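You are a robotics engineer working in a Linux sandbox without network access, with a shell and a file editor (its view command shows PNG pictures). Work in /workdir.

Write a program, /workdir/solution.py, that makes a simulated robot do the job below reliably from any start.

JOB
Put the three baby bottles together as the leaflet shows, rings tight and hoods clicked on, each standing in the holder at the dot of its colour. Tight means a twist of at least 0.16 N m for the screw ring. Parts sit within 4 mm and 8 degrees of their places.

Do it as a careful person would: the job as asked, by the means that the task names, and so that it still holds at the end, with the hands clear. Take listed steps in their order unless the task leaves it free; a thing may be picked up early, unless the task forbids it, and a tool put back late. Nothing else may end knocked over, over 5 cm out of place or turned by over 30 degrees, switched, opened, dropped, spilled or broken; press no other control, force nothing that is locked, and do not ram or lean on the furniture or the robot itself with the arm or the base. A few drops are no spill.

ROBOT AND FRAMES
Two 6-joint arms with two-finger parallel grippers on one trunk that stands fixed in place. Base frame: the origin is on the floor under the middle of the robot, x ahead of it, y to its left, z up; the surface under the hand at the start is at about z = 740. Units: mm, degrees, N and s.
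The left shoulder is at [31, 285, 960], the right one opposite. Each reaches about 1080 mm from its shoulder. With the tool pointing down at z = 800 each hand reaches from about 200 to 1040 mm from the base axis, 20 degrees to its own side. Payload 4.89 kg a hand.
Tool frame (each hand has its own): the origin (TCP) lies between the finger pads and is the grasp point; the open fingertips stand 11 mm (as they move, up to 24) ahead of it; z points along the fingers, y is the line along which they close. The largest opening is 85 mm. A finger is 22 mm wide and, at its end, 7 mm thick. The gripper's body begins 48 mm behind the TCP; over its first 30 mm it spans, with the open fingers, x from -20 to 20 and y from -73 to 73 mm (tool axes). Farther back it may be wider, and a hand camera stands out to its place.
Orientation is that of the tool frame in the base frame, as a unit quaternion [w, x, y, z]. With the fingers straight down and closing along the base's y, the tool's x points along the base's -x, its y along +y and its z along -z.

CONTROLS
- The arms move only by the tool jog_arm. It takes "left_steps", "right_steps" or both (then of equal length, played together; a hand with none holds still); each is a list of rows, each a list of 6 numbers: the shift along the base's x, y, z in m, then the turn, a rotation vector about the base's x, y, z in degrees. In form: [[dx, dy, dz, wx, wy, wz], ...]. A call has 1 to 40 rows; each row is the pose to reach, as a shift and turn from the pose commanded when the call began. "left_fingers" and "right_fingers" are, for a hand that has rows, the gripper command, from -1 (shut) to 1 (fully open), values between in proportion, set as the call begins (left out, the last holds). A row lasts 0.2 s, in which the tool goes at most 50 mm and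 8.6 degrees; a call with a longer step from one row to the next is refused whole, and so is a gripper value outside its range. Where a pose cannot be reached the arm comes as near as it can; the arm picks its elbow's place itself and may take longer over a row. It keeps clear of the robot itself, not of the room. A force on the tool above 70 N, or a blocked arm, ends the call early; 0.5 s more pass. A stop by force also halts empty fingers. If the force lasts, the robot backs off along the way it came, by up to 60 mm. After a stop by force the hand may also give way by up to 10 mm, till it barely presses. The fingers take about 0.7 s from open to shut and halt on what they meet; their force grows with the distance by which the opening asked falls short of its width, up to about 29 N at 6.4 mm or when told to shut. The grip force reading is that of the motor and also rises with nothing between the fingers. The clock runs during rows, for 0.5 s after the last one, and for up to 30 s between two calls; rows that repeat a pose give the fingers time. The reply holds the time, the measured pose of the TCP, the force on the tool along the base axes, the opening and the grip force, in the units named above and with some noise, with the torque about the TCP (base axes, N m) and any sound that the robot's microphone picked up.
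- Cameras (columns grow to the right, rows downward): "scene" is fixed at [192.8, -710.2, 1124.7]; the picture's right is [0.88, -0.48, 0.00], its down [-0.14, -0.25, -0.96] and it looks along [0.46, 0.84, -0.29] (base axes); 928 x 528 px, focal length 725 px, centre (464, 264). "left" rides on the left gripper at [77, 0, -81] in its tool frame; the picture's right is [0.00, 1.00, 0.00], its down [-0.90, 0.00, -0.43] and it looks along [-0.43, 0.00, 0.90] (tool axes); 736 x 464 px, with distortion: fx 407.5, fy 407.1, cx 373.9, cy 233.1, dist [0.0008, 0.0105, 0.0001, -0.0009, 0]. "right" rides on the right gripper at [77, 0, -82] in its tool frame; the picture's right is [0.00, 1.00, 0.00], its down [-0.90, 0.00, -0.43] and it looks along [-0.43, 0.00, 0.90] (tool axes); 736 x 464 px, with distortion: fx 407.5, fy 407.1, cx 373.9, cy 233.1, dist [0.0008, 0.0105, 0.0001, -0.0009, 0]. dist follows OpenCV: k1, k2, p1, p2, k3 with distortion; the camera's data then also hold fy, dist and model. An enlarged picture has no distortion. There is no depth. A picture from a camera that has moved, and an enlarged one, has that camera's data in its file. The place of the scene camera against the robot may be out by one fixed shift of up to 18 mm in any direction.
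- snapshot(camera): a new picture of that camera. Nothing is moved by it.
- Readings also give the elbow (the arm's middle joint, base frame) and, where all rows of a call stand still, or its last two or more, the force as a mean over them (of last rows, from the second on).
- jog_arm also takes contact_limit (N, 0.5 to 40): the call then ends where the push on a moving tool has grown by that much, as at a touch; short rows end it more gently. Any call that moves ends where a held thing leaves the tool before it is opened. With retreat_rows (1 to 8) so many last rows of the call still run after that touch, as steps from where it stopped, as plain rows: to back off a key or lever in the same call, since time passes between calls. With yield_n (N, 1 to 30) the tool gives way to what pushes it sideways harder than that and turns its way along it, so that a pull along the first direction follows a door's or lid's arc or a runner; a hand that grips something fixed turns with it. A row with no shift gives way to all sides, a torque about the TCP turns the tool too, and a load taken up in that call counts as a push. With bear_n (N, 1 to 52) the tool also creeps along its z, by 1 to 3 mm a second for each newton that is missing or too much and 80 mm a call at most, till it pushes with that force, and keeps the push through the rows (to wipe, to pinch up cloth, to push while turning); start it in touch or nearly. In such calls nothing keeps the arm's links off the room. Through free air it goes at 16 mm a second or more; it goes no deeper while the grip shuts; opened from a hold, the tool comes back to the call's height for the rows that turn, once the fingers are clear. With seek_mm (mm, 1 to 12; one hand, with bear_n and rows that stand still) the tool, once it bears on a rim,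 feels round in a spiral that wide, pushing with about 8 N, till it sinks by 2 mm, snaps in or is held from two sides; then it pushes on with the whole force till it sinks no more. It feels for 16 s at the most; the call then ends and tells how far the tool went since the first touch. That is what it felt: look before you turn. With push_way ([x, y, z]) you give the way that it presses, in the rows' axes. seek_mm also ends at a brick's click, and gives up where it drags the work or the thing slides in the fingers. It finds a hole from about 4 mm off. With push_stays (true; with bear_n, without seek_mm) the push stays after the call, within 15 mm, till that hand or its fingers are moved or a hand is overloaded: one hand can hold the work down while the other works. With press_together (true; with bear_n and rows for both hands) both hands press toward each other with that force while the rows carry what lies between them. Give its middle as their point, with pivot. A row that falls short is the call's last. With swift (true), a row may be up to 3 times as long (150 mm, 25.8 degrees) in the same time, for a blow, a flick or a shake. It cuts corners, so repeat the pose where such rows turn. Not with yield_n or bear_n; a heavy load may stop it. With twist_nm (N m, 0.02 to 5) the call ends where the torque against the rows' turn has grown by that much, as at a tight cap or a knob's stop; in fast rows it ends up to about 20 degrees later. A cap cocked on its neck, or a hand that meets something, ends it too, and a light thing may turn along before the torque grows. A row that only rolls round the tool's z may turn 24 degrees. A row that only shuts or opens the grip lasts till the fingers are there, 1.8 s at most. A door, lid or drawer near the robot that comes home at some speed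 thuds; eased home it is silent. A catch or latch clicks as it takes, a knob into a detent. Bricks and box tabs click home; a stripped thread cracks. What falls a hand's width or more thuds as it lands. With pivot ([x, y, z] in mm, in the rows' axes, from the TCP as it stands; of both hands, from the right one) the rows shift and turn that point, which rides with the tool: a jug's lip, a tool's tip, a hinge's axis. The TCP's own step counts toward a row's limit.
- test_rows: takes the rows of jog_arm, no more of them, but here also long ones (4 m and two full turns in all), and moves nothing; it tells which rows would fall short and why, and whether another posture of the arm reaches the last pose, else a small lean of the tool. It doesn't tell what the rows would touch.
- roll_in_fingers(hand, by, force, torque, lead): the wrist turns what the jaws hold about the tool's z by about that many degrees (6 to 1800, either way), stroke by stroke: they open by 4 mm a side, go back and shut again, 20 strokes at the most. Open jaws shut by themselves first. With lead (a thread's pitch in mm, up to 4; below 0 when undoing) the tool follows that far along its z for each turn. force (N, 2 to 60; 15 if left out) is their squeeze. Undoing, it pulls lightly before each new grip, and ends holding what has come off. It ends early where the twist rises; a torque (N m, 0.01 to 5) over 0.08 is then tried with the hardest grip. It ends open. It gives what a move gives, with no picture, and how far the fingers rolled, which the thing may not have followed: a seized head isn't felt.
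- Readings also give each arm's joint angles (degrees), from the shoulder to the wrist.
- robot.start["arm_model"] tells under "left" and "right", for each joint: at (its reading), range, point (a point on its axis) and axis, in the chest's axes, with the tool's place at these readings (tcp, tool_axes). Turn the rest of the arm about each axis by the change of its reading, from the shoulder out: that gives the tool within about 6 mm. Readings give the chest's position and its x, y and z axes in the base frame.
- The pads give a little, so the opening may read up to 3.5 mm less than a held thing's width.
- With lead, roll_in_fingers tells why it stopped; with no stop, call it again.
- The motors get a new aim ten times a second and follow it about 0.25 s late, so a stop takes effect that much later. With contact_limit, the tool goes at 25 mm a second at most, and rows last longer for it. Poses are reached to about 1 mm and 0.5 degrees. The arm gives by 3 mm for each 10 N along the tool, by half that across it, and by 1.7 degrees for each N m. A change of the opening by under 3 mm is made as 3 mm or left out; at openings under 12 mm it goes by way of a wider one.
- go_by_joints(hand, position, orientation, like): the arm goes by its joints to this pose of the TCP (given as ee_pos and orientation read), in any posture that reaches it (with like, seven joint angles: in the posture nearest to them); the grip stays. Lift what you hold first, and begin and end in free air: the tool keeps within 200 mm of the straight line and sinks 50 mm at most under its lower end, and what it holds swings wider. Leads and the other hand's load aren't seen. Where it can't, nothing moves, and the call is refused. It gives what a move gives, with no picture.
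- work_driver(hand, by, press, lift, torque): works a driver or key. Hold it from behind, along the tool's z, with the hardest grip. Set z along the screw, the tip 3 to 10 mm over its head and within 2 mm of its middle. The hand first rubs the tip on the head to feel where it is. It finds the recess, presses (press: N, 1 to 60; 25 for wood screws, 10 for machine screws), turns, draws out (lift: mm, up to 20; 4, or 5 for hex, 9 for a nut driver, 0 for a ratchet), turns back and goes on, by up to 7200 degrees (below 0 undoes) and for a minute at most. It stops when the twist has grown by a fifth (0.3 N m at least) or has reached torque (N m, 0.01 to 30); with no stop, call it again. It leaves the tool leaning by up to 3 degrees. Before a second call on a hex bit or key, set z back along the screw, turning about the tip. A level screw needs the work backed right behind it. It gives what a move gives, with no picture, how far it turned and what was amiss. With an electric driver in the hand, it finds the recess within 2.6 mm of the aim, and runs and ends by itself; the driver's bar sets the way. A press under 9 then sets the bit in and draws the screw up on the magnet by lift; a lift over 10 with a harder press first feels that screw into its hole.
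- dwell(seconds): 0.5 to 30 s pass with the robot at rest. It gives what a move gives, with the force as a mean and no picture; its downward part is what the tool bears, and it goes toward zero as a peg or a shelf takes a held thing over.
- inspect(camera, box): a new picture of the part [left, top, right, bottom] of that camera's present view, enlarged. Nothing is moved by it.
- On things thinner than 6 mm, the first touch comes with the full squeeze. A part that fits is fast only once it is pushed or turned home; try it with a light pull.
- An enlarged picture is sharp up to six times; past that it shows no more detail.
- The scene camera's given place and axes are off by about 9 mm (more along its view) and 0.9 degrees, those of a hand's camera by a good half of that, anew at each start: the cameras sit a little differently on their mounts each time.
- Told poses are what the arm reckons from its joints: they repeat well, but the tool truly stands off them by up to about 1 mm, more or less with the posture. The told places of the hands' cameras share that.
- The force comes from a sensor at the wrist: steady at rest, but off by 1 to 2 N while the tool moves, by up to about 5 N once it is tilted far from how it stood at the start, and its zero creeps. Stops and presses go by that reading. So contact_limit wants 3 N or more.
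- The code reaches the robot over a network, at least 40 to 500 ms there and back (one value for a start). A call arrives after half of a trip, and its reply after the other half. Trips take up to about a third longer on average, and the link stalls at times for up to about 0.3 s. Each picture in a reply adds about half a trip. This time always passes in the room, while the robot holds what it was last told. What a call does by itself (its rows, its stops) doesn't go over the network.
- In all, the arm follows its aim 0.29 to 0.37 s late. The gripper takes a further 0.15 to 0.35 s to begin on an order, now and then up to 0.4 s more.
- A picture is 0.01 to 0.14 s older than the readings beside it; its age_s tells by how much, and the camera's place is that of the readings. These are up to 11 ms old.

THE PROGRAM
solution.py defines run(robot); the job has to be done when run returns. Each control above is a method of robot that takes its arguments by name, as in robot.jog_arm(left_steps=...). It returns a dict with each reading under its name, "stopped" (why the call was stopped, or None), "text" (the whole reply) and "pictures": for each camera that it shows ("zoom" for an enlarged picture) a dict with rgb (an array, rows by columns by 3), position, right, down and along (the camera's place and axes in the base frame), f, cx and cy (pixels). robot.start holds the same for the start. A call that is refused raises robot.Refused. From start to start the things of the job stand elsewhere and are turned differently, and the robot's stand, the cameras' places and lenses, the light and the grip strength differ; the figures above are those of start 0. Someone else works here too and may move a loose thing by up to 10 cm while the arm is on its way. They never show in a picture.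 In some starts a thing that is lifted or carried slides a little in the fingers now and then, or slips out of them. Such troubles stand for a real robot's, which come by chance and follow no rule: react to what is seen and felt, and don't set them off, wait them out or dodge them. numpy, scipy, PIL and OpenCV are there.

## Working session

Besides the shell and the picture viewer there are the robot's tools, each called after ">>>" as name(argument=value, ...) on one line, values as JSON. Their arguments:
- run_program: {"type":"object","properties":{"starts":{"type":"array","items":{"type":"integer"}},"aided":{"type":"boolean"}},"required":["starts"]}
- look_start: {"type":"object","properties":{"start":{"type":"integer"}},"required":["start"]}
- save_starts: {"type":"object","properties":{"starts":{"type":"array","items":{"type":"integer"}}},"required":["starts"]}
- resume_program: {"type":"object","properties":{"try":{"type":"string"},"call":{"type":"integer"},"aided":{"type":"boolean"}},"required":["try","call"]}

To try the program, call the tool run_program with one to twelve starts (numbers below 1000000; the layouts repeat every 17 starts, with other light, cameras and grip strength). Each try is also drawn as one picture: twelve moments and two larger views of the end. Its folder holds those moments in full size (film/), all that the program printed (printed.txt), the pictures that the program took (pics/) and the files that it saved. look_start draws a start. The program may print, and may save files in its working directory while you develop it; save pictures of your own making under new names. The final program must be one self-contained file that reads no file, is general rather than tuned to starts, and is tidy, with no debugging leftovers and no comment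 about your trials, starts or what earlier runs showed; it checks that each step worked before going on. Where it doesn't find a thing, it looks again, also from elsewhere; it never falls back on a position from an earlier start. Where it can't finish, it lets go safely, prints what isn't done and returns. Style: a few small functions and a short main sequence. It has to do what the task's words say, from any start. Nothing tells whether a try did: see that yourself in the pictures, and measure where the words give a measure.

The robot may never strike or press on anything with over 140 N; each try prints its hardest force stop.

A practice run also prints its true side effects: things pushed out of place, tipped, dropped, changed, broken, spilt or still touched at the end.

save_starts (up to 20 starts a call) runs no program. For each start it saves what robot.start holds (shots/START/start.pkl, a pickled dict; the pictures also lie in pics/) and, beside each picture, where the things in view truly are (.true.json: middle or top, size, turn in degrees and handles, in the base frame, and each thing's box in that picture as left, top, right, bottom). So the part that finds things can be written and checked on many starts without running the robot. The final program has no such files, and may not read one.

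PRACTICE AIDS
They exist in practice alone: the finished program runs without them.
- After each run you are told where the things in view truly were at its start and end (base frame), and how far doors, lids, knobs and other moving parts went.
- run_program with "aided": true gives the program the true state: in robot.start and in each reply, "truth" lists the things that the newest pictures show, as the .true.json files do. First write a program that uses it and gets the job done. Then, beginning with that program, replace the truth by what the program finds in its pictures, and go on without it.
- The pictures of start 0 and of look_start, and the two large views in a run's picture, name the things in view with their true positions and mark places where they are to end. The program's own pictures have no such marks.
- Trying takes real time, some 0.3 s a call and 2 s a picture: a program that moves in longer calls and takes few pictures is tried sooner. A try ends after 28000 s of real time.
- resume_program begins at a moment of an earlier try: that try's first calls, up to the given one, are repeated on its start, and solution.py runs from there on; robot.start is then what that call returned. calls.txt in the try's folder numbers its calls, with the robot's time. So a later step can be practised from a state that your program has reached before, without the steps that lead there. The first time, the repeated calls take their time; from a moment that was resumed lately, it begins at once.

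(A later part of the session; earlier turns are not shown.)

```bash
cd /workdir; ls; ls dev; wc -l dev/p[0-9]_*.py; cat dev/p0_head.py
```

```text
dev
pics
runs
shots
solution.py
start0
tmp
collect.py
data.py
lib0.py
mont.py
p0_head.py
p1_vision.py
p2_find.py
p3_room.py
p4_plan.py
p5_robot.py
p6_job.py
t_cal.py
t_outline.py
t_room.py
t_study.py
t_survey.py
t_util.py
vis0.py
  145 dev/p0_head.py
  204 dev/p1_vision.py
  181 dev/p2_find.py
  116 dev/p3_room.py
  237 dev/p4_plan.py
  146 dev/p5_robot.py
  408 dev/p6_job.py
 1437 total
"""Assemble three baby bottles in their holder: bottles, vents, teats, screw rings, hoods.

Lengths are in mm and angles in degrees. A pose is a position and a rotation matrix in the base frame.
"""
import itertools
from collections import namedtuple
from dataclasses import dataclass, field, replace
from functools import lru_cache

import cv2
import numpy as np
from scipy.optimize import least_squares
from scipy.spatial.distance import cdist
from scipy.spatial.transform import Rotation

UP = np.array([0.0, 0.0, 1.0])
DOWN = np.diag([-1.0, 1.0, -1.0])
TABLE_Z, MAT_Z, PLATE_Z = 740.0, 750.0, 756.0
COLOURS = ("teal", "yellow", "pink")
HANDS = ("left", "right")

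# Every part is round. Its outline is a list of (height over its foot, radius).
OUTLINES = {
    "bottle": [(0, 0), (0, 26), (60, 26), (60, 24.5), (84, 24.5), (96, 16.5), (110, 16.5), (110, 0)],
    "vent": [(0, 0), (0, 13.3), (14, 13.3), (14, 17), (15.9, 17), (15.9, 9.3), (18.7, 9.3), (20, 8), (20, 0)],
    "teat": [(0, 0), (0, 17), (2.1, 17), (2.1, 12.8), (12.5, 12.6), (15, 11.2), (22.3, 4.9), (27, 4.7),
             (31.6, 5.8), (35, 4.5), (36, 3), (36, 0)],
    "ring": [(0, 19), (0, 24.9), (9.2, 24.9), (9.2, 21.5), (17, 21.5), (18, 20.5), (18, 14.3), (17, 13.4),
             (15.6, 13.4), (15.6, 19), (0, 19)],
    "hood": [(0, 0), (0, 25), (22, 25), (42, 17), (45, 13.4), (45, 0)],
}
SLEEVE_TOP = 60


class Trouble(Exception):
    """A step did not go as planned."""


def unit(v):
    return v / np.maximum(np.linalg.norm(v, axis=-1, keepdims=True), 1e-9)


def turn(axis, degrees):
    return Rotation.from_rotvec(np.multiply(axis, degrees), degrees=True).as_matrix()


def heading(degrees):
    return np.array([np.cos(np.radians(degrees)), np.sin(np.radians(degrees)), 0.0])


def bearing(v):
    return np.degrees(np.arctan2(v[1], v[0]))


def angle_between(a, b):
    return np.degrees(np.arccos(np.clip(unit(a) @ unit(b), -1, 1)))


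def wrap(degrees):
    return (degrees + 180) % 360 - 180


def swing(axis):
    """The shortest rotation that takes the vertical to this axis."""
    side = np.cross(UP, axis)
    return turn(unit(side) if side.any() else heading(0), angle_between(UP, axis))


@lru_cache(None)
def distance_table(kind):
    """Signed distance to the outline, in half-millimetre cells from 40 mm under the foot on."""
    solid = np.zeros((400, 301), np.uint8)
    outline = np.array(OUTLINES[kind], float)
    for side in (-1, 1):
        corners = np.c_[150 + 2 * side * outline[:, 1], 80 + 2 * outline[:, 0]]
        cv2.fillPoly(solid, [np.round(corners).astype(np.int32)], 1)
    outside, inside = (cv2.distanceTransform(m, cv2.DIST_L2, 0) for m in (1 - solid, solid))
    return (outside - np.maximum(inside - 1, 0))[:, 150:] / 2


@dataclass(eq=False)
class Part:
    kind: str
    colour: str
    foot: np.ndarray
    axis: np.ndarray = field(default_factory=UP.copy)
    score: float = 0.0

    def __str__(self):
        return self.kind if self.kind in ("vent", "teat") else f"{self.colour} {self.kind}"

    @property
    def height(self):
        return max(h for h, _ in OUTLINES[self.kind])

    @property
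    def radius(self):
        return max(r for _, r in OUTLINES[self.kind])

    @property
    def middle(self):
        return self.at(self.height / 2)

    @property
    def size(self):
        return np.hypot(self.radius, self.height / 2)

    @property
    def tilt(self):
        return angle_between(self.axis, UP)

    def at(self, height):
        return self.foot + height * self.axis

    def moved(self, shift, rotation=np.eye(3), about=0.0):
        return replace(self, foot=rotation @ (self.foot - about) + about + shift, axis=rotation @ self.axis)

    def surface(self):
        """Points on the circles of the outline."""
        spokes = np.array([heading(a) for a in range(0, 360, 20)]) @ swing(self.axis).T
        return np.vstack([self.at(h) + r * spokes for h, r in OUTLINES[self.kind] if r])

    def distance(self, points):
        offset = points - self.foot
        height = offset @ self.axis
        radius = np.sqrt(np.maximum((offset * offset).sum(-1) - height ** 2, 0))
        h, r = np.clip(height, -40, 159), np.minimum(radius, 75)
        table = distance_table(self.kind)
        return table[(2 * h + 80.5).astype(int), (2 * r + 0.5).astype(int)] + np.hypot(height - h, radius - r)


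# ---------------------------------------------------------------- the gripper's shape, in the tool's axes

def fingertip(gap):
    """How far the fingertips stand ahead of the TCP at this opening."""
    return np.sqrt(57.15 ** 2 - (gap / 2 - 4.9) ** 2) - 32.4


def finger_sections(gap):
    """Corners of the cross sections of both fingers, from the tip to the palm."""
    tip, inner = fingertip(gap), gap / 2
    cuts = [(11, inner, inner + 7, tip), (11, inner, inner + 13, tip - 37), (19.5, inner, inner + 32, tip - 50),
            (20, 0, 62 + gap / 8, -66), (20, 0, 62 + gap / 8, -92)]
    finger = np.array([[(x, near, z), (x, far, z), (-x, far, z), (-x, near, z)] for x, near, far, z in cuts])
    return finger, finger * [1, -1, 1]
```

```bash
cd /workdir; cat dev/p1_vision.py; cat dev/p2_find.py
```

```text
# ---------------------------------------------------------------- pictures

# A tint is a wedge of hues in the plane (log R/G, log B/G), and how far inside it a colour counts in full.
TINTS = {"teal": (150, 215, 0.16), "yellow": (-125, -71, 0.1), "pink": (-15, 44, 0.12),
         "purple": (44, 105, 0.08), "tan": (-84, -58, 0.13), "blue": (95, 160, 0.04), "wood": (-80, -35, 0.06)}
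MAP_CORNER, MAP_SIZE = np.array([300, -550]), (900, 1350)
SHIFTS = np.eye(6)[:3]
ANY_MOTION = np.eye(6)


class View:
    """An undistorted picture with its camera."""

    def __init__(self, picture, tool, mount=np.zeros(6), white=np.zeros(2)):
        self.tool, self.told = tool, picture
        self.focal = np.array([picture["f"], picture.get("fy", picture["f"])])
        self.centre = np.array([picture["cx"], picture["cy"]])
        rgb = np.ascontiguousarray(picture["rgb"])
        if "dist" in picture:
            matrix = np.vstack([np.c_[np.diag(self.focal), self.centre], [0, 0, 1]])
            rgb = cv2.undistort(rgb, matrix, np.array(picture["dist"], float))
        red, green, blue = cv2.split(np.log(cv2.GaussianBlur(rgb.astype(np.float32), (0, 0), 0.9) + 8))
        self.light = (red + green + blue) / 3
        self.chroma = np.dstack([red - green, blue - green]) - white.astype(np.float32)
        self.open = np.zeros(self.light.shape, np.uint8)
        self.open[3:-3, 3:-3] = 1
        self.remount(mount)

    def remount(self, mount):
        """Correct the told camera by a shift and a turn in the tool's axes."""
        rotation = self.tool[1]
        self.position = self.told["position"] + rotation @ mount[:3]
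        self.axes = np.array([self.told[k] for k in ("right", "down", "along")]) @ turn(rotation @ mount[3:], 1).T

    def project(self, points):
        local = (points - self.position) @ self.axes.T
        return self.centre + self.focal * local[..., :2] / np.maximum(local[..., 2:], 1)

    def on_level(self, pixels, z):
        rays = np.insert((pixels - self.centre) / self.focal, 2, 1, axis=-1) @ self.axes
        return self.position + rays * (z - self.position[2]) / rays[..., 2:]

    def sample(self, image, points):
        """Values of an image at a two-dimensional array of points in the room."""
        return cv2.remap(image, self.project(points).astype(np.float32), None, cv2.INTER_LINEAR)

    def from_above(self, image, z):
        """The image as a map of the level z: one cell a millimetre from MAP_CORNER on, columns along x."""
        camera = np.vstack([np.c_[np.diag(self.focal), self.centre], [0, 0, 1]]) @ self.axes
        mapping = np.c_[camera[:, :2], camera @ ([*MAP_CORNER, z] - self.position)]
        return cv2.warpPerspective(image, mapping, MAP_SIZE, flags=cv2.INTER_LINEAR | cv2.WARP_INVERSE_MAP)

    def sees(self, points):
        return self.sample(self.open, np.reshape(points, (-1, 1, 3)))[:, 0] > 0

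    def block(self, points):
        """Leave out what the convex hull of these points covers."""
        points = points[(points - self.position) @ self.axes[2] > 5]
        if len(points) > 2:
            hull = cv2.convexHull(np.clip(self.project(points), -9999, 9999).astype(np.int32))
            cv2.fillConvexPoly(self.open, hull, 0)

    def block_fingers(self, gap):
        position, rotation = self.tool
        for finger in finger_sections(gap):
            for piece in np.hstack([finger[:-1], finger[1:]]):
                self.block(position + (piece + np.sign(piece - piece.mean(0))) @ rotation.T)


def tint(chroma, name):
    """How much, from 0 to 1, these chroma values are of the named colour."""
    if name == "white":
        return np.clip(2.2 - np.linalg.norm(chroma, axis=-1) / 0.11, 0, 1)
    low, high, full = TINTS[name]
    inside = np.minimum(chroma @ heading(low + 90)[:2], chroma @ heading(high - 90)[:2])
    return np.clip(inside / full, 0, 1)


def blobs(view, mask, least):
    """Middles and areas of the patches of a mask."""
    mask = cv2.morphologyEx(mask.astype(np.uint8) & view.open, cv2.MORPH_OPEN, np.ones((3, 3)))
    _, _, stats, middles = cv2.connectedComponentsWithStats(mask)
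    return [(m, s[4]) for m, s in zip(middles[1:], stats[1:]) if s[4] >= least]


# ---------------------------------------------------------------- fitting outlines to pictures

@lru_cache(None)
def mesh(kind):
    """Corner circles of the outline and the mantles between them: heights, radii, normals and spacing."""
    outline = np.array(OUTLINES[kind], float)
    steps = np.diff(outline, axis=0)
    normals = unit(np.c_[-steps[:, 1], steps[:, 0]])
    angles = np.radians(np.arange(0, 360, 7.5))
    circles = [(i, a) for i in range(1, len(steps)) for a in angles[::2 if outline[i, 1] < 10 else 1]]
    mantles = [(i, f) for i, step in enumerate(steps) if abs(step[0]) > 1.5
               for n in [int(np.ceil(np.hypot(*step) / 3))] for f in (np.arange(n) + 0.5) / n]
    return outline, steps, normals, np.array(circles), np.reshape(mantles, (-1, 2))


def contour(part, eye):
    """Points of the part's visible contour, their outward normals, and whether the background lies behind them."""
    outline, steps, normals, circles, mantles = mesh(part.kind)
    frame = swing(part.axis)
    ex, ey, ez = (eye - part.foot) @ frame
    reach, towards = np.hypot(ex, ey) + 1e-6, np.arctan2(ey, ex)

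    corner, angle = circles[:, 0].astype(int), circles[:, 1]
    h, r = outline[corner].T
    sight = np.c_[ez - h, reach * np.cos(angle) - r]
    below, above = (normals[corner - 1] * sight).sum(1) > 0, (normals[corner] * sight).sum(1) > 0
    painted = (part.kind == "bottle") & (corner == 2) & below
    keep = (below != above) | painted
    outward = np.where(painted[:, None], [1, 0], normals[corner - 1] + normals[corner])
    rows = [np.c_[h, r, angle, outward, 0 * h, 0 * h, 0 * h + 1, painted][keep]]

    piece = mantles[:, 0].astype(int)
    h, r = (outline[piece] + mantles[:, 1:] * steps[piece]).T
    cosine = (r - normals[piece, 0] * (ez - h) / normals[piece, 1]) / reach
    for side in (-1, 1):
        angle = side * np.arccos(np.clip(cosine, -1, 1))
        rows.append(np.c_[h, r, angle, normals[piece], steps[piece], 0 * h, 0 * h][abs(cosine) < 1])

    h, r, angle, out_h, out_r, run_h, run_r, run_round, painted = np.vstack(rows).T[:, :, None]
    spoke = np.c_[np.cos(angle + towards), np.sin(angle + towards), 0 * angle] @ frame.T
    points = part.foot + h * part.axis + r * spoke
    rays = unit(points - eye)
    normal = unit(np.cross(run_h * part.axis + run_r * spoke + run_round * np.cross(part.axis, spoke), rays))
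    normal *= np.sign((normal * (out_h * part.axis + out_r * spoke)).sum(1, keepdims=True))
    depth = np.linspace(-2, 2, 51) * part.size
    solid = part.distance((points + 1.2 * normal)[:, None] + depth[:, None] * rays[:, None]) <= 0
    painted = painted[:, 0] > 0
    visible = ~solid[:, :25].any(1) | painted
    return points[visible], normal[visible], (~solid.any(1) | painted)[visible]


def cross_sections(part, view, offsets):
    """Colours across the contour: points, normals, outer flags, the part's own tint and the raw channels."""
    points, normals, outer = contour(part, view.position)
    lines = points[:, None] + offsets[:, None] * normals[:, None]
    seen = view.sample(view.open, lines[:, [0, len(offsets) // 2, -1]]).all(1)
    if not seen.any():
        return None
    lines, points = lines[seen], points[seen]
    chroma, light = view.sample(view.chroma, lines), view.sample(view.light, lines)
    own = tint(chroma, part.colour)
    if part.kind == "bottle":
        clear = (points - part.foot) @ part.axis > SLEEVE_TOP + 0.1
        own[clear] = tint(chroma[clear], "white")
    return points, normals[seen], outer[seen], own, np.dstack([chroma, light])


def edge_offsets(part, view, reach, sharp):
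    """Where, along its normal, the picture shows each contour point, and how clearly."""
    offsets = np.linspace(-1.5, 1.5, 37) * reach
    sections = cross_sections(part, view, offsets)
    if sections is None:
        return np.zeros((0, 3)), np.zeros((0, 3)), np.zeros(0), np.zeros(0)
    points, normals, outer, own, channels = sections
    span = np.subtract.outer(np.arange(37), np.arange(6, 31))
    step = np.sign(span) * np.exp(-(span / (2.5 if sharp else 6.0)) ** 2)
    step /= np.abs(step).sum(0) / 2
    strength = np.maximum(-own @ step, 0)
    if sharp:
        change = np.linalg.norm(np.einsum("nsc,st->ntc", channels, step) * [1, 1, 0.6], axis=-1)
        strength = change * (1 + 2 * strength)
    else:
        strength *= outer[:, None]
    best = np.clip((strength * (1 - 0.4 * np.linspace(-1, 1, 25) ** 2)).argmax(1), 1, 23)
    left, peak, right = (strength[np.arange(len(best)), best + k] for k in (-1, 0, 1))
    between = np.clip((left - right) / np.minimum(2 * (left - 2 * peak + right), -1e-6), -1, 1)
    return points, normals, (best - 12 + between) * reach / 12, np.minimum(peak / (0.25 if sharp else 0.6), 1) ** 2


def fit(part, views, motions, reaches, sharp=False):
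    """Move the part, by the given motions (shift, turn) only, until its contour lies on the pictures' edges."""
    motions = np.asarray(motions)
    for reach in reaches:
        found = [edge_offsets(part, view, reach, sharp) for view in views]
        points, normals, offsets, clarity = (np.concatenate(x) for x in zip(*found))
        slopes = np.c_[normals, np.cross(points - part.middle, normals) / part.size] @ motions.T
        change = np.zeros(len(motions))
        for tolerance in (1, 0.5, 0.25, 0.15):
            weights = clarity / (1 + ((offsets - slopes @ change) / (tolerance * reach)) ** 2)
            weighted = slopes.T * weights
            change = np.linalg.solve(weighted @ slopes + 0.05 * np.eye(len(motions)), weighted @ offsets)
        motion = change @ motions
        part = part.moved(motion[:3], turn(np.degrees(motion[3:]), 1 / part.size), part.middle)
    return replace(part, score=agreement(part, views))


def agreement(part, views):
    """The share of the outer contour that has the part's colour within and another one without."""
    hits = total = 0
    for view in views:
        margin = 0.8 + 1.3 * np.linalg.norm(part.middle - view.position) / view.focal[0]
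        sections = cross_sections(part, view, np.array([-4 - margin, -margin, 0, margin, 1.5 * margin]))
        if sections is not None:
            own = sections[3][sections[2]]
            hits += np.clip(2 * (own[:, :2] - own[:, 3:].min(1, keepdims=True)), 0, [0.7, 1]).max(1).sum()
            total += len(own)
    return hits / max(total, 30)


# ---------------------------------------------------------------- finding the holder

CUP_PITCH, DOT_TO_CUP = 86.0, 45.0
Dot = namedtuple("Dot", "colour place white")


@dataclass
class Holder:
    """The middle dot, the bearing from the dots to the cups, and the colours in their order along the row."""
    dot: np.ndarray
    back: float
    order: tuple

    def dot_of(self, colour):
        return self.dot + (self.order.index(colour) - 1) * CUP_PITCH * heading(self.back + 90)

    def cup_of(self, colour):
        return self.dot_of(colour) + DOT_TO_CUP * heading(self.back)

    def distance(self, points):
        local = (points - self.cup_of(self.order[1])) @ turn(UP, self.back)
        plate = box_distance(local - [-10, 0, -3], [48, 131, 3])
        return np.minimum(plate, box_distance(local - [0, 0, 14], [30, 116, 14]))


def box_distance(points, half):
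    excess = np.abs(points) - half
    return np.linalg.norm(np.maximum(excess, 0), axis=-1) + np.minimum(excess.max(-1), 0)


def find_dots(view):
    """For each colour, the round spots of a dot's size that have more of it than all their surroundings."""
    chroma = view.from_above(view.chroma, PLATE_Z)
    seen = cv2.erode(view.from_above(view.open, PLATE_Z), np.ones((25, 25)), borderValue=0)
    cells = np.dstack(np.meshgrid(np.arange(-12, 13), np.arange(-12, 13)))
    spread = np.linalg.norm(cells, axis=-1)
    rim = abs(spread - 11.5) < 0.5
    found = {colour: [] for colour in COLOURS}
    for colour, hue in zip(COLOURS, (178, -82, 24)):
        amount = (chroma @ heading(hue)[:2]).astype(np.float32)
        around = cv2.dilate(cv2.GaussianBlur(amount, (0, 0), 1.5), rim.astype(np.uint8))
        contrast = (cv2.GaussianBlur(amount, (0, 0), 4) - around) * seen
        for row, column in np.argwhere((contrast > 0.03) & (contrast == cv2.dilate(contrast, np.ones((15, 15))))):
            patch = chroma[row - 12:row + 13, column - 12:column + 13]
            white = np.median(patch[rim], axis=0)
            own = np.median(patch[spread < 5], axis=0) - white
            share = np.clip(4 * (patch - white) @ own / (own @ own + 1e-9) - 0.9, 0, 1) * (spread < 11.5)
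            if abs(wrap(bearing(own) - hue)) > 20 or not 185 < share.sum() < 320 or np.linalg.norm(white) > 0.3:
                continue
            narrow, wide = np.linalg.eigvalsh(np.cov(cells.reshape(-1, 2).T, aweights=share.ravel()))
            if narrow > 0.8 * wide:
                middle = np.average(cells.reshape(-1, 2), 0, share.ravel()) + (column, row)
                found[colour].append(Dot(colour, np.r_[MAP_CORNER + middle, PLATE_Z], white))
    return found


def find_holder(view):
    """The holder, if the picture shows three dots in an even row with the white plate on one side only."""
    for dots in itertools.product(*find_dots(view).values()):
        for a, b, c in itertools.permutations(dots):
            row = c.place - a.place
            if abs(np.linalg.norm(row) - 2 * CUP_PITCH) > 9 or np.linalg.norm(a.place + row / 2 - b.place) > 3:
                continue
            between = b.place + np.outer([-0.3, -0.25, -0.2, 0.2, 0.25, 0.3], row)
            lines = np.array([between + step * heading(bearing(row) - 90) for step in (0, 18, -22)])
            plate, behind, before = np.dstack([view.sample(view.chroma, lines), view.sample(view.light, lines)])
            like, unlike = (np.median(np.linalg.norm(side - plate, axis=1)) for side in (behind, before))
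            if view.sees(lines).all() and unlike > max(0.25, 1.5 * like):
                middle = (a.place + b.place + c.place) / 3
                return Holder(middle, bearing(row) - 90, (a.colour, b.colour, c.colour))
    return None


def solve_mount(sightings, holder):
    """The camera's error on its mount, and the holder, that make all sightings (view, colour, pixel) agree."""
    def placed(x):
        return replace(holder, dot=holder.dot + [x[6], x[7], 0], back=holder.back + x[8])

    def misses(x):
        for view in {view for view, _, _ in sightings}:
            view.remount(x[:6])
        offsets = [view.on_level(pixel, PLATE_Z) - placed(x).dot_of(colour) for view, colour, pixel in sightings]
        return np.r_[np.array(offsets)[:, :2].ravel(), 0.03 * x[:3], 0.3 * x[3:6]]

    x = least_squares(misses, np.zeros(9), loss="soft_l1", f_scale=0.4, x_scale=[5, 5, 5, 1, 1, 1, 5, 5, 1]).x
    return x[:6], placed(x)


# ---------------------------------------------------------------- finding the loose parts

AXES = [-UP] + [unit(heading(a) + rise * UP) for rise in (0, 1.2, -1.2) for a in range(0, 360, 45 if rise == 0 else 90)]


def candidates(views, colour):
    """Places on the table near which something of this colour shows."""
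    spots = []
    for view in views:
        for pixel, area in blobs(view, tint(view.chroma, colour) > 0.6, 60):
            place = view.on_level(pixel, MAT_Z + 15)
            depth = (place - view.position) @ view.axes[2]
            if depth > 0 and area * (depth / view.focal[0]) ** 2 > 200:
                spots.append(place)
    spots = np.reshape(spots, (-1, 3))
    spots = spots[(abs(spots[:, :2] - MAP_CORNER - np.divide(MAP_SIZE, 2)) < np.divide(MAP_SIZE, 2)).all(1)]
    places = []
    while len(spots):
        near = np.linalg.norm(spots[:, None] - spots, axis=-1) < 18
        group = near[near.sum(1).argmax()]
        places.append(spots[group].mean(0))
        spots = spots[~group]
    return [place for place in places if shown(views, place, colour)]


def shown(views, place, colour):
    """Whether at least two pictures, and most of those that see the place, have the colour close to it."""
    around = place + np.array([[heading(a) * r for a in range(0, 360, 30)] for r in (5, 12, 19)])
    votes = [(tint(v.sample(v.chroma, around), colour) > 0.5).mean() > 0.1 for v in views if v.sees(place)[0]]
    return sum(votes) >= max(2, 0.6 * len(votes))


def laid(kind, colour, place, axis):
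    """A part that rests with this axis so that its coloured bulk is over the place."""
    part = Part(kind, colour, place, axis)
    part = part.moved(-axis * min(part.height, SLEEVE_TOP) / 2)
    return part.moved(UP * (MAT_Z - 3 - part.surface()[:, 2].min()))


def best_pose(kind, colour, place, views, axes):
    """The best fitting pose of such a part on the table near the place, starting from each of the axes."""
    views = [view for view in views if view.sees(place)[0]]
    tries = [fit(laid(kind, colour, place, axis), views, SHIFTS[:2], (14, 8)) for axis in axes]
    tries = [fit(part, views, ANY_MOTION, (7, 5, 4, 3)) for part in sorted(tries, key=lambda p: -p.score)[:4]]
    tries = [part for part in tries if TABLE_Z - 9 < part.surface()[:, 2].min() < MAT_Z + 40]
    return max(tries, key=lambda p: p.score, default=Part(kind, colour, place))


def find_parts(views, wanted):
    """The poses of as many of the wanted (kind, colour) pairs as the pictures show."""
    wanted, found = list(wanted), []
    places = {colour: candidates(views, colour) for colour in {colour for _, colour in wanted}}
    for axes, least in (([UP], 0.72), ([UP] + AXES, 0.45)):
        fits = [best_pose(kind, colour, place, views, axes) for kind, colour in sorted(set(wanted))
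                for place in places[colour] if all(part.distance(place) > 6 for part in found)]
        for part in sorted(fits, key=lambda p: -p.score):
            apart = all(other.distance(part.surface()).min() > -4 and
                        np.linalg.norm(other.middle - part.middle) > 15 for other in found)
            if part.score > least and apart and (part.kind, part.colour) in wanted:
                wanted.remove((part.kind, part.colour))
                found.append(fit(part, views, ANY_MOTION, (4, 3, 3, 2, 2), sharp=True))
    return found


def snugness(part, views):
    """The share of the contour that lies right on a clear edge."""
    _, _, offsets, clarity = (np.concatenate(x) for x in zip(*(edge_offsets(part, v, 1.5, True) for v in views)))
    return (clarity * np.exp(-(offsets / 0.5) ** 2)).sum() / max(len(offsets), 40)


def cone(axis, leans):
    """Directions round an axis, about 15 degrees apart, at each of these angles to it."""
    return [swing(axis) @ turn(heading(a), lean) @ UP
            for lean in leans for a in np.linspace(0, 360, max(1, int(lean / 2.6)), endpoint=False)]


def snuggest(parts, views, count):
    return sorted(parts, key=lambda part: -snugness(part, views) - 0.3 * part.score)[:count]


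def study(part, views):
    """The exact pose, from close-up pictures, of a part that is roughly known."""
    part = fit(part, views, SHIFTS[:2], (12, 8))
    axes = cone(UP if part.tilt < 40 else part.axis, (0, 15, 30) if part.kind == "teat" else (0, 18)) + [part.axis]
    if part.kind in ("ring", "vent", "hood"):
        axes += [-UP] if part.tilt < 40 else [-axis for axis in axes]
    bulk = min(part.height / 2, 10) if part.kind == "teat" else part.height / 2
    tries = [replace(part, foot=part.at(bulk) - bulk * axis, axis=axis) for axis in axes]
    tries = [fit(fit(p, views, SHIFTS, (6, 4)), views, SHIFTS, (3, 2), sharp=True) for p in tries]
    tries = [fit(p, views, ANY_MOTION, (3, 2, 2, 1.5), sharp=True) for p in snuggest(tries, views, 5)]
    return fit(snuggest(tries, views, 1)[0], views, ANY_MOTION, (1.5, 1, 1, 1), sharp=True)
```

```bash
cd /workdir; cat dev/p3_room.py; cat dev/p4_plan.py
```

```text
# ---------------------------------------------------------------- the room

LEAFLET_WIDTH, LEAFLET_HEIGHT, LEAFLET_DEPTH, LEAFLET_LEAN = 420, 265, 205, 30
# The order of the leaflet's steps, and how high each part's foot sits in the finished bottle.
SEATS = {"bottle": 756.0, "vent": 852.0, "teat": 868.0, "ring": 856.0, "hood": 865.0}
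OWN_COLOUR = {"vent": "purple", "teat": "tan"}


def table_map(views, colour, z):
    """The mean and the greatest amount of a colour that the pictures show at each cell of the level z."""
    seen = np.array([view.from_above(view.open, z) for view in views])
    amounts = seen * [view.from_above(tint(view.chroma, colour).astype(np.float32), z) for view in views]
    return (amounts.sum(0) / np.maximum(seen.sum(0), 1)).astype(np.float32), amounts.max(0)


def find_mat(views):
    """Middle, turn and half size of the blue mat."""
    blue = cv2.morphologyEx((table_map(views, "blue", MAT_Z)[0] > 0.45).astype(np.uint8), cv2.MORPH_OPEN, np.ones((9, 9)))
    outlines = cv2.findContours(blue, cv2.RETR_EXTERNAL, cv2.CHAIN_APPROX_SIMPLE)[0]
    if not outlines:
        return None
    middle, size, angle = cv2.minAreaRect(max(outlines, key=cv2.contourArea))
    return np.r_[MAP_CORNER + middle, TABLE_Z], turn(UP, angle), np.r_[np.array(size) / 2 - 2, MAT_Z - TABLE_Z]


def find_leaflet(views, beyond):
    """Middle and turn of the edge on which the leaflet stands, further ahead than the given x."""
    white, best = table_map(views, "white", TABLE_Z)[0], (0.4, None)
    white[:, :max(0, int(beyond - MAP_CORNER[0]))] = 1
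    cells = np.dstack(np.meshgrid(np.arange(-70, 71), np.arange(-250, 251)))
    for angle in np.arange(-12, 12.1, 0.75):
        depth, side = cells @ heading(angle)[:2], abs(cells @ heading(angle + 90)[:2]) - LEAFLET_WIDTH / 2
        strip, front = (abs(depth - 6) < 5) & (side < 25), (abs(depth + 6) < 5) & (side < 0)
        pattern = (strip * -np.sign(side) - front) / front.sum()
        _, match, _, corner = cv2.minMaxLoc(cv2.matchTemplate(white, pattern.astype(np.float32), cv2.TM_CCORR))
        if match > best[0]:
            best = match, (np.r_[MAP_CORNER + corner + (70, 250), TABLE_Z], turn(UP, angle))
    return best[1]


class Room:
    """What is known of the table and the things on it."""

    def __init__(self):
        self.holder = self.mat = self.leaflet = self.bare = None
        self.loose = []
        self.built = {colour: [] for colour in COLOURS}

    def map_out(self, views):
        self.mat, self.leaflet = find_mat(views), find_leaflet(views, self.holder.dot[0] + 60)
        if self.mat is None or self.leaflet is None:
            raise Trouble("the mat or the leaflet is not in the pictures")
        wood = (table_map(views, "wood", TABLE_Z)[1] > 0.5).astype(np.uint8)
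        self.bare = cv2.distanceTransform(cv2.morphologyEx(wood, cv2.MORPH_CLOSE, np.ones((5, 5))), cv2.DIST_L2, 3)

    def seat(self, kind, colour):
        """A part where it belongs in the bottle of this colour."""
        return Part(kind, OWN_COLOUR.get(kind, colour), self.holder.cup_of(colour) + UP * (SEATS[kind] - PLATE_Z))

    def fitted(self):
        return [self.seat(kind, colour) for colour, kinds in self.built.items() for kind in kinds]

    def missing(self):
        return [(kind, OWN_COLOUR.get(kind, colour)) for kind in SEATS for colour in COLOURS
                if kind not in self.built[colour]]

    def off_mat(self, place):
        """How far a place lies outside the mat's edge; below zero on the mat."""
        middle, rotation, half = self.mat
        return box_distance(((place - middle) @ rotation)[..., :2], half[:2])

    def distance(self, points, without=()):
        """Distance of points from everything but the given parts. The table may be neared 2.5 mm more."""
        gaps = [points[:, 2] - TABLE_Z + 2.5]
        if self.holder:
            gaps.append(self.holder.distance(points))
        if self.mat and self.leaflet:
            middle, rotation, half = self.mat
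            gaps.append(box_distance((points - middle) @ rotation, half) + 2.5)
            foot, rotation = self.leaflet
            depth, side, height = ((points - foot) @ rotation).T
            front = np.c_[-depth, height] @ heading(LEAFLET_LEAN)[:2]
            gaps.append(np.max([front, abs(side) - LEAFLET_WIDTH / 2, height - LEAFLET_HEIGHT], axis=0))
            wall = foot[0] + LEAFLET_DEPTH - points[:, 0]
            gaps += [wall, np.maximum(wall - 65, abs(points[:, 2] - 1210) - 20)]
        low, high = points.min(0) - 130, points.max(0) + 130
        gaps += [part.distance(points) for part in self.loose + self.fitted()
                 if part not in without and (part.foot > low).all() and (part.foot < high).all()]
        return np.min(gaps, axis=0)

    def free_spots(self, part, radius):
        """Flat places with room for a part, the roomiest and most central first."""
        middle, rotation, half = self.mat
        grid = np.array(list(itertools.product(*(np.arange(-h - 160, h + 160, 20) for h in half[:2]), [0])))
        places = middle + grid @ rotation.T
        places = places[(places[:, :2] > MAP_CORNER + 80).all(1) & (places[:, :2] < MAP_CORNER + MAP_SIZE).all(1)]
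        outside, (column, row) = self.off_mat(places), (places[:, :2] - MAP_CORNER).astype(int).T
        places[outside < 0, 2] = MAT_Z
        room = self.side_room(places, part)
        flat = (outside < -radius - 4) | (self.bare[row, column] > radius + 25)
        merit = np.minimum(room - radius, 55) - 0.05 * np.linalg.norm(places - middle, axis=1) - 12 * (outside > 0)
        spots = []
        for index in np.argsort(-merit):
            if flat[index] and room[index] > radius + 18 and all(np.linalg.norm(places[index] - s) > 50 for s in spots):
                spots.append(places[index])
        return spots

    def side_room(self, places, without):
        """Distance along the table from each place to the nearest thing."""
        rooms = [self.holder.distance(places), ((self.leaflet[0] - places) @ self.leaflet[1])[:, 0]]
        for part in self.loose:
            if part is not without:
                rooms.append(cdist(places[:, :2], part.surface()[:, :2]).min(1) - part.radius * (part.distance(places) < 12))
        return np.min(rooms, axis=0)


# ---------------------------------------------------------------- the arms' reach and shape

SHOULDERS = {"left": np.array([60.0, 420.0, 960.0]), "right": np.array([60.0, -420.0, 960.0])}
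UPPER_ARM, FOREARM, WRIST_ASIDE, WRIST_LINK, WRIST_TO_TCP = 425, 392, 134, 100, 242
CAMERA, CAMERA_PITCH = np.array([77.0, 0.0, -81.0]), 25.5


class Pose(namedtuple("Pose", "position rotation")):
    def shifted(self, shift):
        return Pose(self.position + shift, self.rotation)

    def backed(self, distance):
        return self.shifted(-distance * self.rotation[:, 2])

    def turned(self, rotation, about):
        return Pose(about + rotation @ (self.position - about), rotation @ self.rotation)

    def carry(self, part):
        """From the tool's frame to the base frame."""
        return part.moved(self.position, self.rotation)

    def take(self, part):
        """From the base frame to the tool's frame."""
        return part.moved(-self.position, self.rotation.T, self.position)


def posture(hand, pose):
    """Balls (middles, radii) round the wrist and forearm and how strained the arm is; None if out of reach."""
    shoulder, inward, along = SHOULDERS[hand], -np.sign(SHOULDERS[hand][1]), pose.rotation[:, 2]
    wrist = pose.position - WRIST_TO_TCP * along
    span = np.linalg.norm((wrist - shoulder)[:2])
    if span < 230:
        return None
    out = heading(bearing(wrist - shoulder) - inward * np.degrees(np.arcsin(WRIST_ASIDE / span)))
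    aside = np.cross(UP, out)
    pitch, roll = np.arctan2(along @ out, -along[2]), np.degrees(np.arcsin(along @ aside))
    link = np.cos(pitch) * out + np.sin(pitch) * UP
    twist = angle_between(-pose.rotation[:, 0], link)
    knuckle = wrist - WRIST_LINK * link
    end = knuckle - inward * WRIST_ASIDE * aside
    reach = np.linalg.norm(end - shoulder)
    if not 200 < reach < 800 or abs(roll) > 68 or twist > 166 or not -55 < np.degrees(pitch) < 85:
        return None
    bend = np.arccos((reach ** 2 + UPPER_ARM ** 2 - FOREARM ** 2) / (2 * reach * UPPER_ARM))
    elbow = shoulder + UPPER_ARM * turn(aside, -np.degrees(bend)) @ unit(end - shoulder)
    middles = np.vstack([np.linspace(elbow, end, 7), (end + knuckle) / 2, knuckle, wrist - 50 * link, wrist,
                         wrist + 55 * along])
    strain = angle_between(along, -UP) / 6 + twist / 25 + max(0, reach - 740) / 8 + max(0, abs(roll) - 50) / 3
    return middles, np.array([55, 50, 50, 50, 50, 50, 56, 50, 56, 45, 56, 48]), strain


@lru_cache(None)
def gripper_shape(gap):
    """Points on the fingers and cameras and balls round the body, in the tool's axes."""
    points = []
    for finger in finger_sections(gap):
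        for near, far in zip(finger, finger[1:]):
            for cut in np.linspace(near, far, int((near - far)[0, 2] / 10) + 1, endpoint=False):
                points += [cut, (cut + np.roll(cut, 1, axis=0)) / 2]
    for xs, ys, zs in (((45, 70, 98), (-24, 0, 24), (-112, -95, -77)), ((-56, -35), (-24, 0, 24), (-122, -100, -79))):
        points.append(list(itertools.product(xs, ys, zs)))
    points = np.vstack(points + [[(0, 0, -48), (20, 0, -48), (-20, 0, -48)]])
    return np.vstack([points, np.outer([-105, -130, -155], UP)]), np.r_[np.zeros(len(points)), 42, 44, 44]


def arm_shape(hand, poses, gap, held=None):
    """Balls round the arm, the hand and what it holds, at all of the poses; None if one is out of reach."""
    points, radii = gripper_shape(round(gap))
    if held:
        points = np.vstack([points, held.surface()[::2]])
        radii = np.r_[radii, np.zeros(len(points) - len(radii))]
    balls = []
    for pose in poses:
        arm = posture(hand, pose)
        if arm is None:
            return None
        balls += [np.c_[pose.position + points @ pose.rotation.T, radii], np.c_[arm[0], arm[1]]]
    return np.vstack(balls)


def apart(balls, others):
    """The least distance between two sets of balls."""
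    near = ((balls[:, :3] > others[:, :3].min(0) - 150) & (balls[:, :3] < others[:, :3].max(0) + 150)).all(1)
    return (cdist(balls[near, :3], others[:, :3]) - balls[near, 3:] - others[:, 3]).min(initial=50)


def clearance(room, hand, poses, gap, held=None, without=(), others=None):
    """How far the arm stays from the room's things, and from other balls, at all of the poses."""
    balls = arm_shape(hand, poses, gap, held)
    if balls is None:
        return -np.inf
    gap = (room.distance(balls[:, :3], without) - balls[:, 3]).min()
    return gap if others is None or gap < 0 else min(gap, apart(balls, others))


def between(hand, start, goal, step=40.0, turn_step=7.0):
    """Poses on a straight line, turning the way round that keeps the wrist off its stop."""
    ends = []
    for position, rotation in (start, goal):
        lean, out = swing(-rotation[:, 2]), bearing(position - SHOULDERS[hand])
        out += np.sign(SHOULDERS[hand][1]) * 12
        twist = out + wrap(bearing(lean.T @ -rotation[:, 0]) - out)
        ends.append(np.r_[position, Rotation.from_matrix(lean).as_rotvec(degrees=True), twist])
    if angle_between(start.rotation[:, 0], goal.rotation[:, 0]) < 15:
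        ends[1][6] = ends[0][6] + wrap(ends[1][6] - ends[0][6])
    change = ends[1] - ends[0]
    count = max(np.linalg.norm(change[:3]) / step, (np.linalg.norm(change[3:6]) + abs(change[6])) / turn_step)
    return [Pose(x[:3], turn(x[3:6], 1) @ turn(UP, x[6]) @ DOWN) for x in np.linspace(*ends, int(count) + 2)[1:]]


def look_pose(target, azimuth, slant, distance, pitch=CAMERA_PITCH):
    """The camera stands in this azimuth from the target and sees it at this pitch from the tool's axis."""
    rotation = turn(UP, azimuth + 180) @ turn(heading(90), pitch - slant) @ DOWN
    eye = target + distance * turn(heading(azimuth + 90), slant) @ UP
    return Pose(eye - rotation @ CAMERA, rotation)


# ---------------------------------------------------------------- grasps

# A grip meets the part's axis at a height, that deep behind the fingertips, leaning from the axis.
Grip = namedtuple("Grip", "height depth lean width")
Grasp = namedtuple("Grasp", "hand grip pose opening merit")
TOP_GRIPS = {"bottle": Grip(74, 12, 0, 49), "vent": Grip(15, 4.5, 0, 34), "teat": Grip(8, 4, 0, 25),
             "ring": Grip(6, 3.8, 0, 50), "hood": Grip(11, 6, 0, 50)}
SIDE_GRIPS = {"bottle": [(72, 12, 49), (38, 12, 52), (103, 7, 33)], "vent": [(15, 4, 34)], "teat": [(9.5, 3, 25)],
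              "ring": [(9, 3, 50)], "hood": [(14, 6, 50)]}
STAND_OFF = 95


def grips(kind):
    leans = [side * lean for lean in (20, 35, 50, 70, 90, 115, 135) for side in (1, -1)]
    return [TOP_GRIPS[kind]] + [Grip(h, depth, lean, width) for h, depth, width in SIDE_GRIPS[kind] for lean in leans]


def grasp_pose(part, grip, roll):
    rotation = swing(part.axis) @ turn(UP, bearing(part.axis) + roll) @ turn(heading(90), grip.lean) @ DOWN
    return Pose(part.at(grip.height) + (grip.depth - fingertip(grip.width)) * rotation[:, 2], rotation)


def best_grasp(room, hand, part, grip, without=(), rolls=range(0, 360, 15)):
    """The easiest and roomiest way round the part's axis for this hand to take it, or leave it, with this grip."""
    poses = [grasp_pose(part, grip, roll) for roll in rolls]
    arms = [(posture(hand, pose), pose) for pose in poses if pose.rotation[2, 2] < -0.35]
    best = None
    for strain, pose in sorted(((arm[2], pose) for arm, pose in arms if arm), key=lambda x: x[0]):
        if best and best.merit > 12 - strain:
            break
        if clearance(room, hand, [pose], grip.width, without=(part, *without)) < 3:
            continue
        way_in = [pose.backed(back) for back in (0, 15, 35, 60, STAND_OFF)]
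        for spare in (18, 9):
            opening = grip.width + spare
            room_left = clearance(room, hand, way_in, opening, without=(part, *without))
            merit = min(room_left, 12) - strain - (18 - spare) / 2
            shape = arm_shape(hand, way_in[:2], opening) if room_left > 3 else None
            if shape is not None and (part.distance(shape[:, :3]) - shape[:, 3]).min() > 1.4:
                best = Grasp(hand, grip, pose, opening, merit) if not best or merit > best.merit else best
                break
    return best


def seat_grasp(room, hand, kind, colour, without=()):
    """How this hand would hold a part on its seat, with the camera over the dots."""
    rolls = [room.holder.back + offset for offset in (0, 20, -20, 40, -40)]
    for roll in rolls:
        grasp = best_grasp(room, hand, room.seat(kind, colour), TOP_GRIPS[kind], without, [roll])
        if grasp and posture(hand, grasp.pose.backed(hover_height(kind))):
            return grasp
    return None


def hover_height(kind):
    return 150 if kind == "bottle" else STAND_OFF


def plan_fitting(room, part, colour, without=()):
    """The grasps with which one hand takes a standing part and leaves it on its seat."""
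    plans = [(best_grasp(room, hand, part, TOP_GRIPS[part.kind], without), seat_grasp(room, hand, part.kind, colour, without))
             for hand in HANDS if part.tilt < 1]
    return max((plan for plan in plans if all(plan)), key=lambda plan: plan[0].merit + plan[1].merit, default=None)


def resting(part, spot, axis):
    """The part with this axis, its middle over the spot and its lowest point on it."""
    moved = replace(part, foot=spot - axis * part.height / 2, axis=axis)
    return moved.moved(UP * (spot[2] - moved.surface()[:, 2].min()))


def plan_move(room, part, suits, without=(), may_lie=True):
    """How to stand a part up at a free spot that suits, or else to lay it so that this can be done next.

    Gives the grasp that takes it, the one that leaves it, and the part as it is left.
    """
    without = (part, *without)
    takes = [best_grasp(room, hand, part, grip, without) for hand in HANDS for grip in grips(part.kind)]
    takes = sorted(filter(None, takes), key=lambda take: -take.merit)
    for tilt in (0, 55, 90) if may_lie else (0,):
        usable = [take for take in takes if abs(abs(take.grip.lean) - tilt) < 69]
        if not usable or (tilt == 55 and part.tilt < 120):
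            continue
        axes = [turn(heading(a), tilt) @ UP for a in range(0, 360, 45 if tilt else 360)]
        spots = room.free_spots(without[-1], part.size if tilt else part.radius)[:4 if tilt else 14]
        for targets in ([resting(part, spot, axis) for axis in axes] for spot in spots):
            if tilt == 0 and not suits(targets[0]):
                continue
            plans = [(take, best_grasp(room, take.hand, target, take.grip, without), target)
                     for target in targets for take in usable[:8 if tilt == 0 else 3]]
            for plan in sorted((p for p in plans if p[1]), key=lambda p: -p[0].merit - p[1].merit)[:6]:
                if tilt == 0 or part.tilt > 120 or plan_move(room, plan[2], suits, without, may_lie=False):
                    return plan
    return None


STROKE = 90


def plan_screwing(room, colour, without=()):
    """All ways for one hand to hold a bottle from the side while the other strokes its ring from above."""
    bottle, ring = room.seat("bottle", colour), room.seat("ring", colour)
    for steady, turner in (HANDS, HANDS[::-1]):
        for side, offset, lean in itertools.product((0, 180), (0, 15, -15, 30, -30), (65, 60)):
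            roll = room.holder.back + side + offset
            hold = grasp_pose(bottle, Grip(62, fingertip(52) - 10, -lean, 52), roll)
            way_in = [hold.backed(back) for back in (0, 20, 45, 70, STAND_OFF)]
            room_left = clearance(room, steady, way_in, 68, without=without)
            if room_left < 4:
                continue
            shape = arm_shape(steady, [hold], 52)
            for flip in (0, 180):
                start = grasp_pose(ring, TOP_GRIPS["ring"], roll + flip + STROKE / 2)
                sweep = [start.turned(turn(UP, -a), ring.foot) for a in np.linspace(0, STROKE, 7)]
                if apart(arm_shape(turner, sweep, 62) if all(posture(turner, p) for p in sweep) else shape, shape) > 8 \
                        and posture(turner, start.backed(STAND_OFF)):
                    strain = posture(steady, hold)[2] + posture(turner, sweep[3])[2] + abs(offset) / 6 + (65 - lean) / 2
                    yield Grasp(steady, None, hold, 68, min(room_left, 8) - strain), Grasp(turner, None, start, 62, 0)
```

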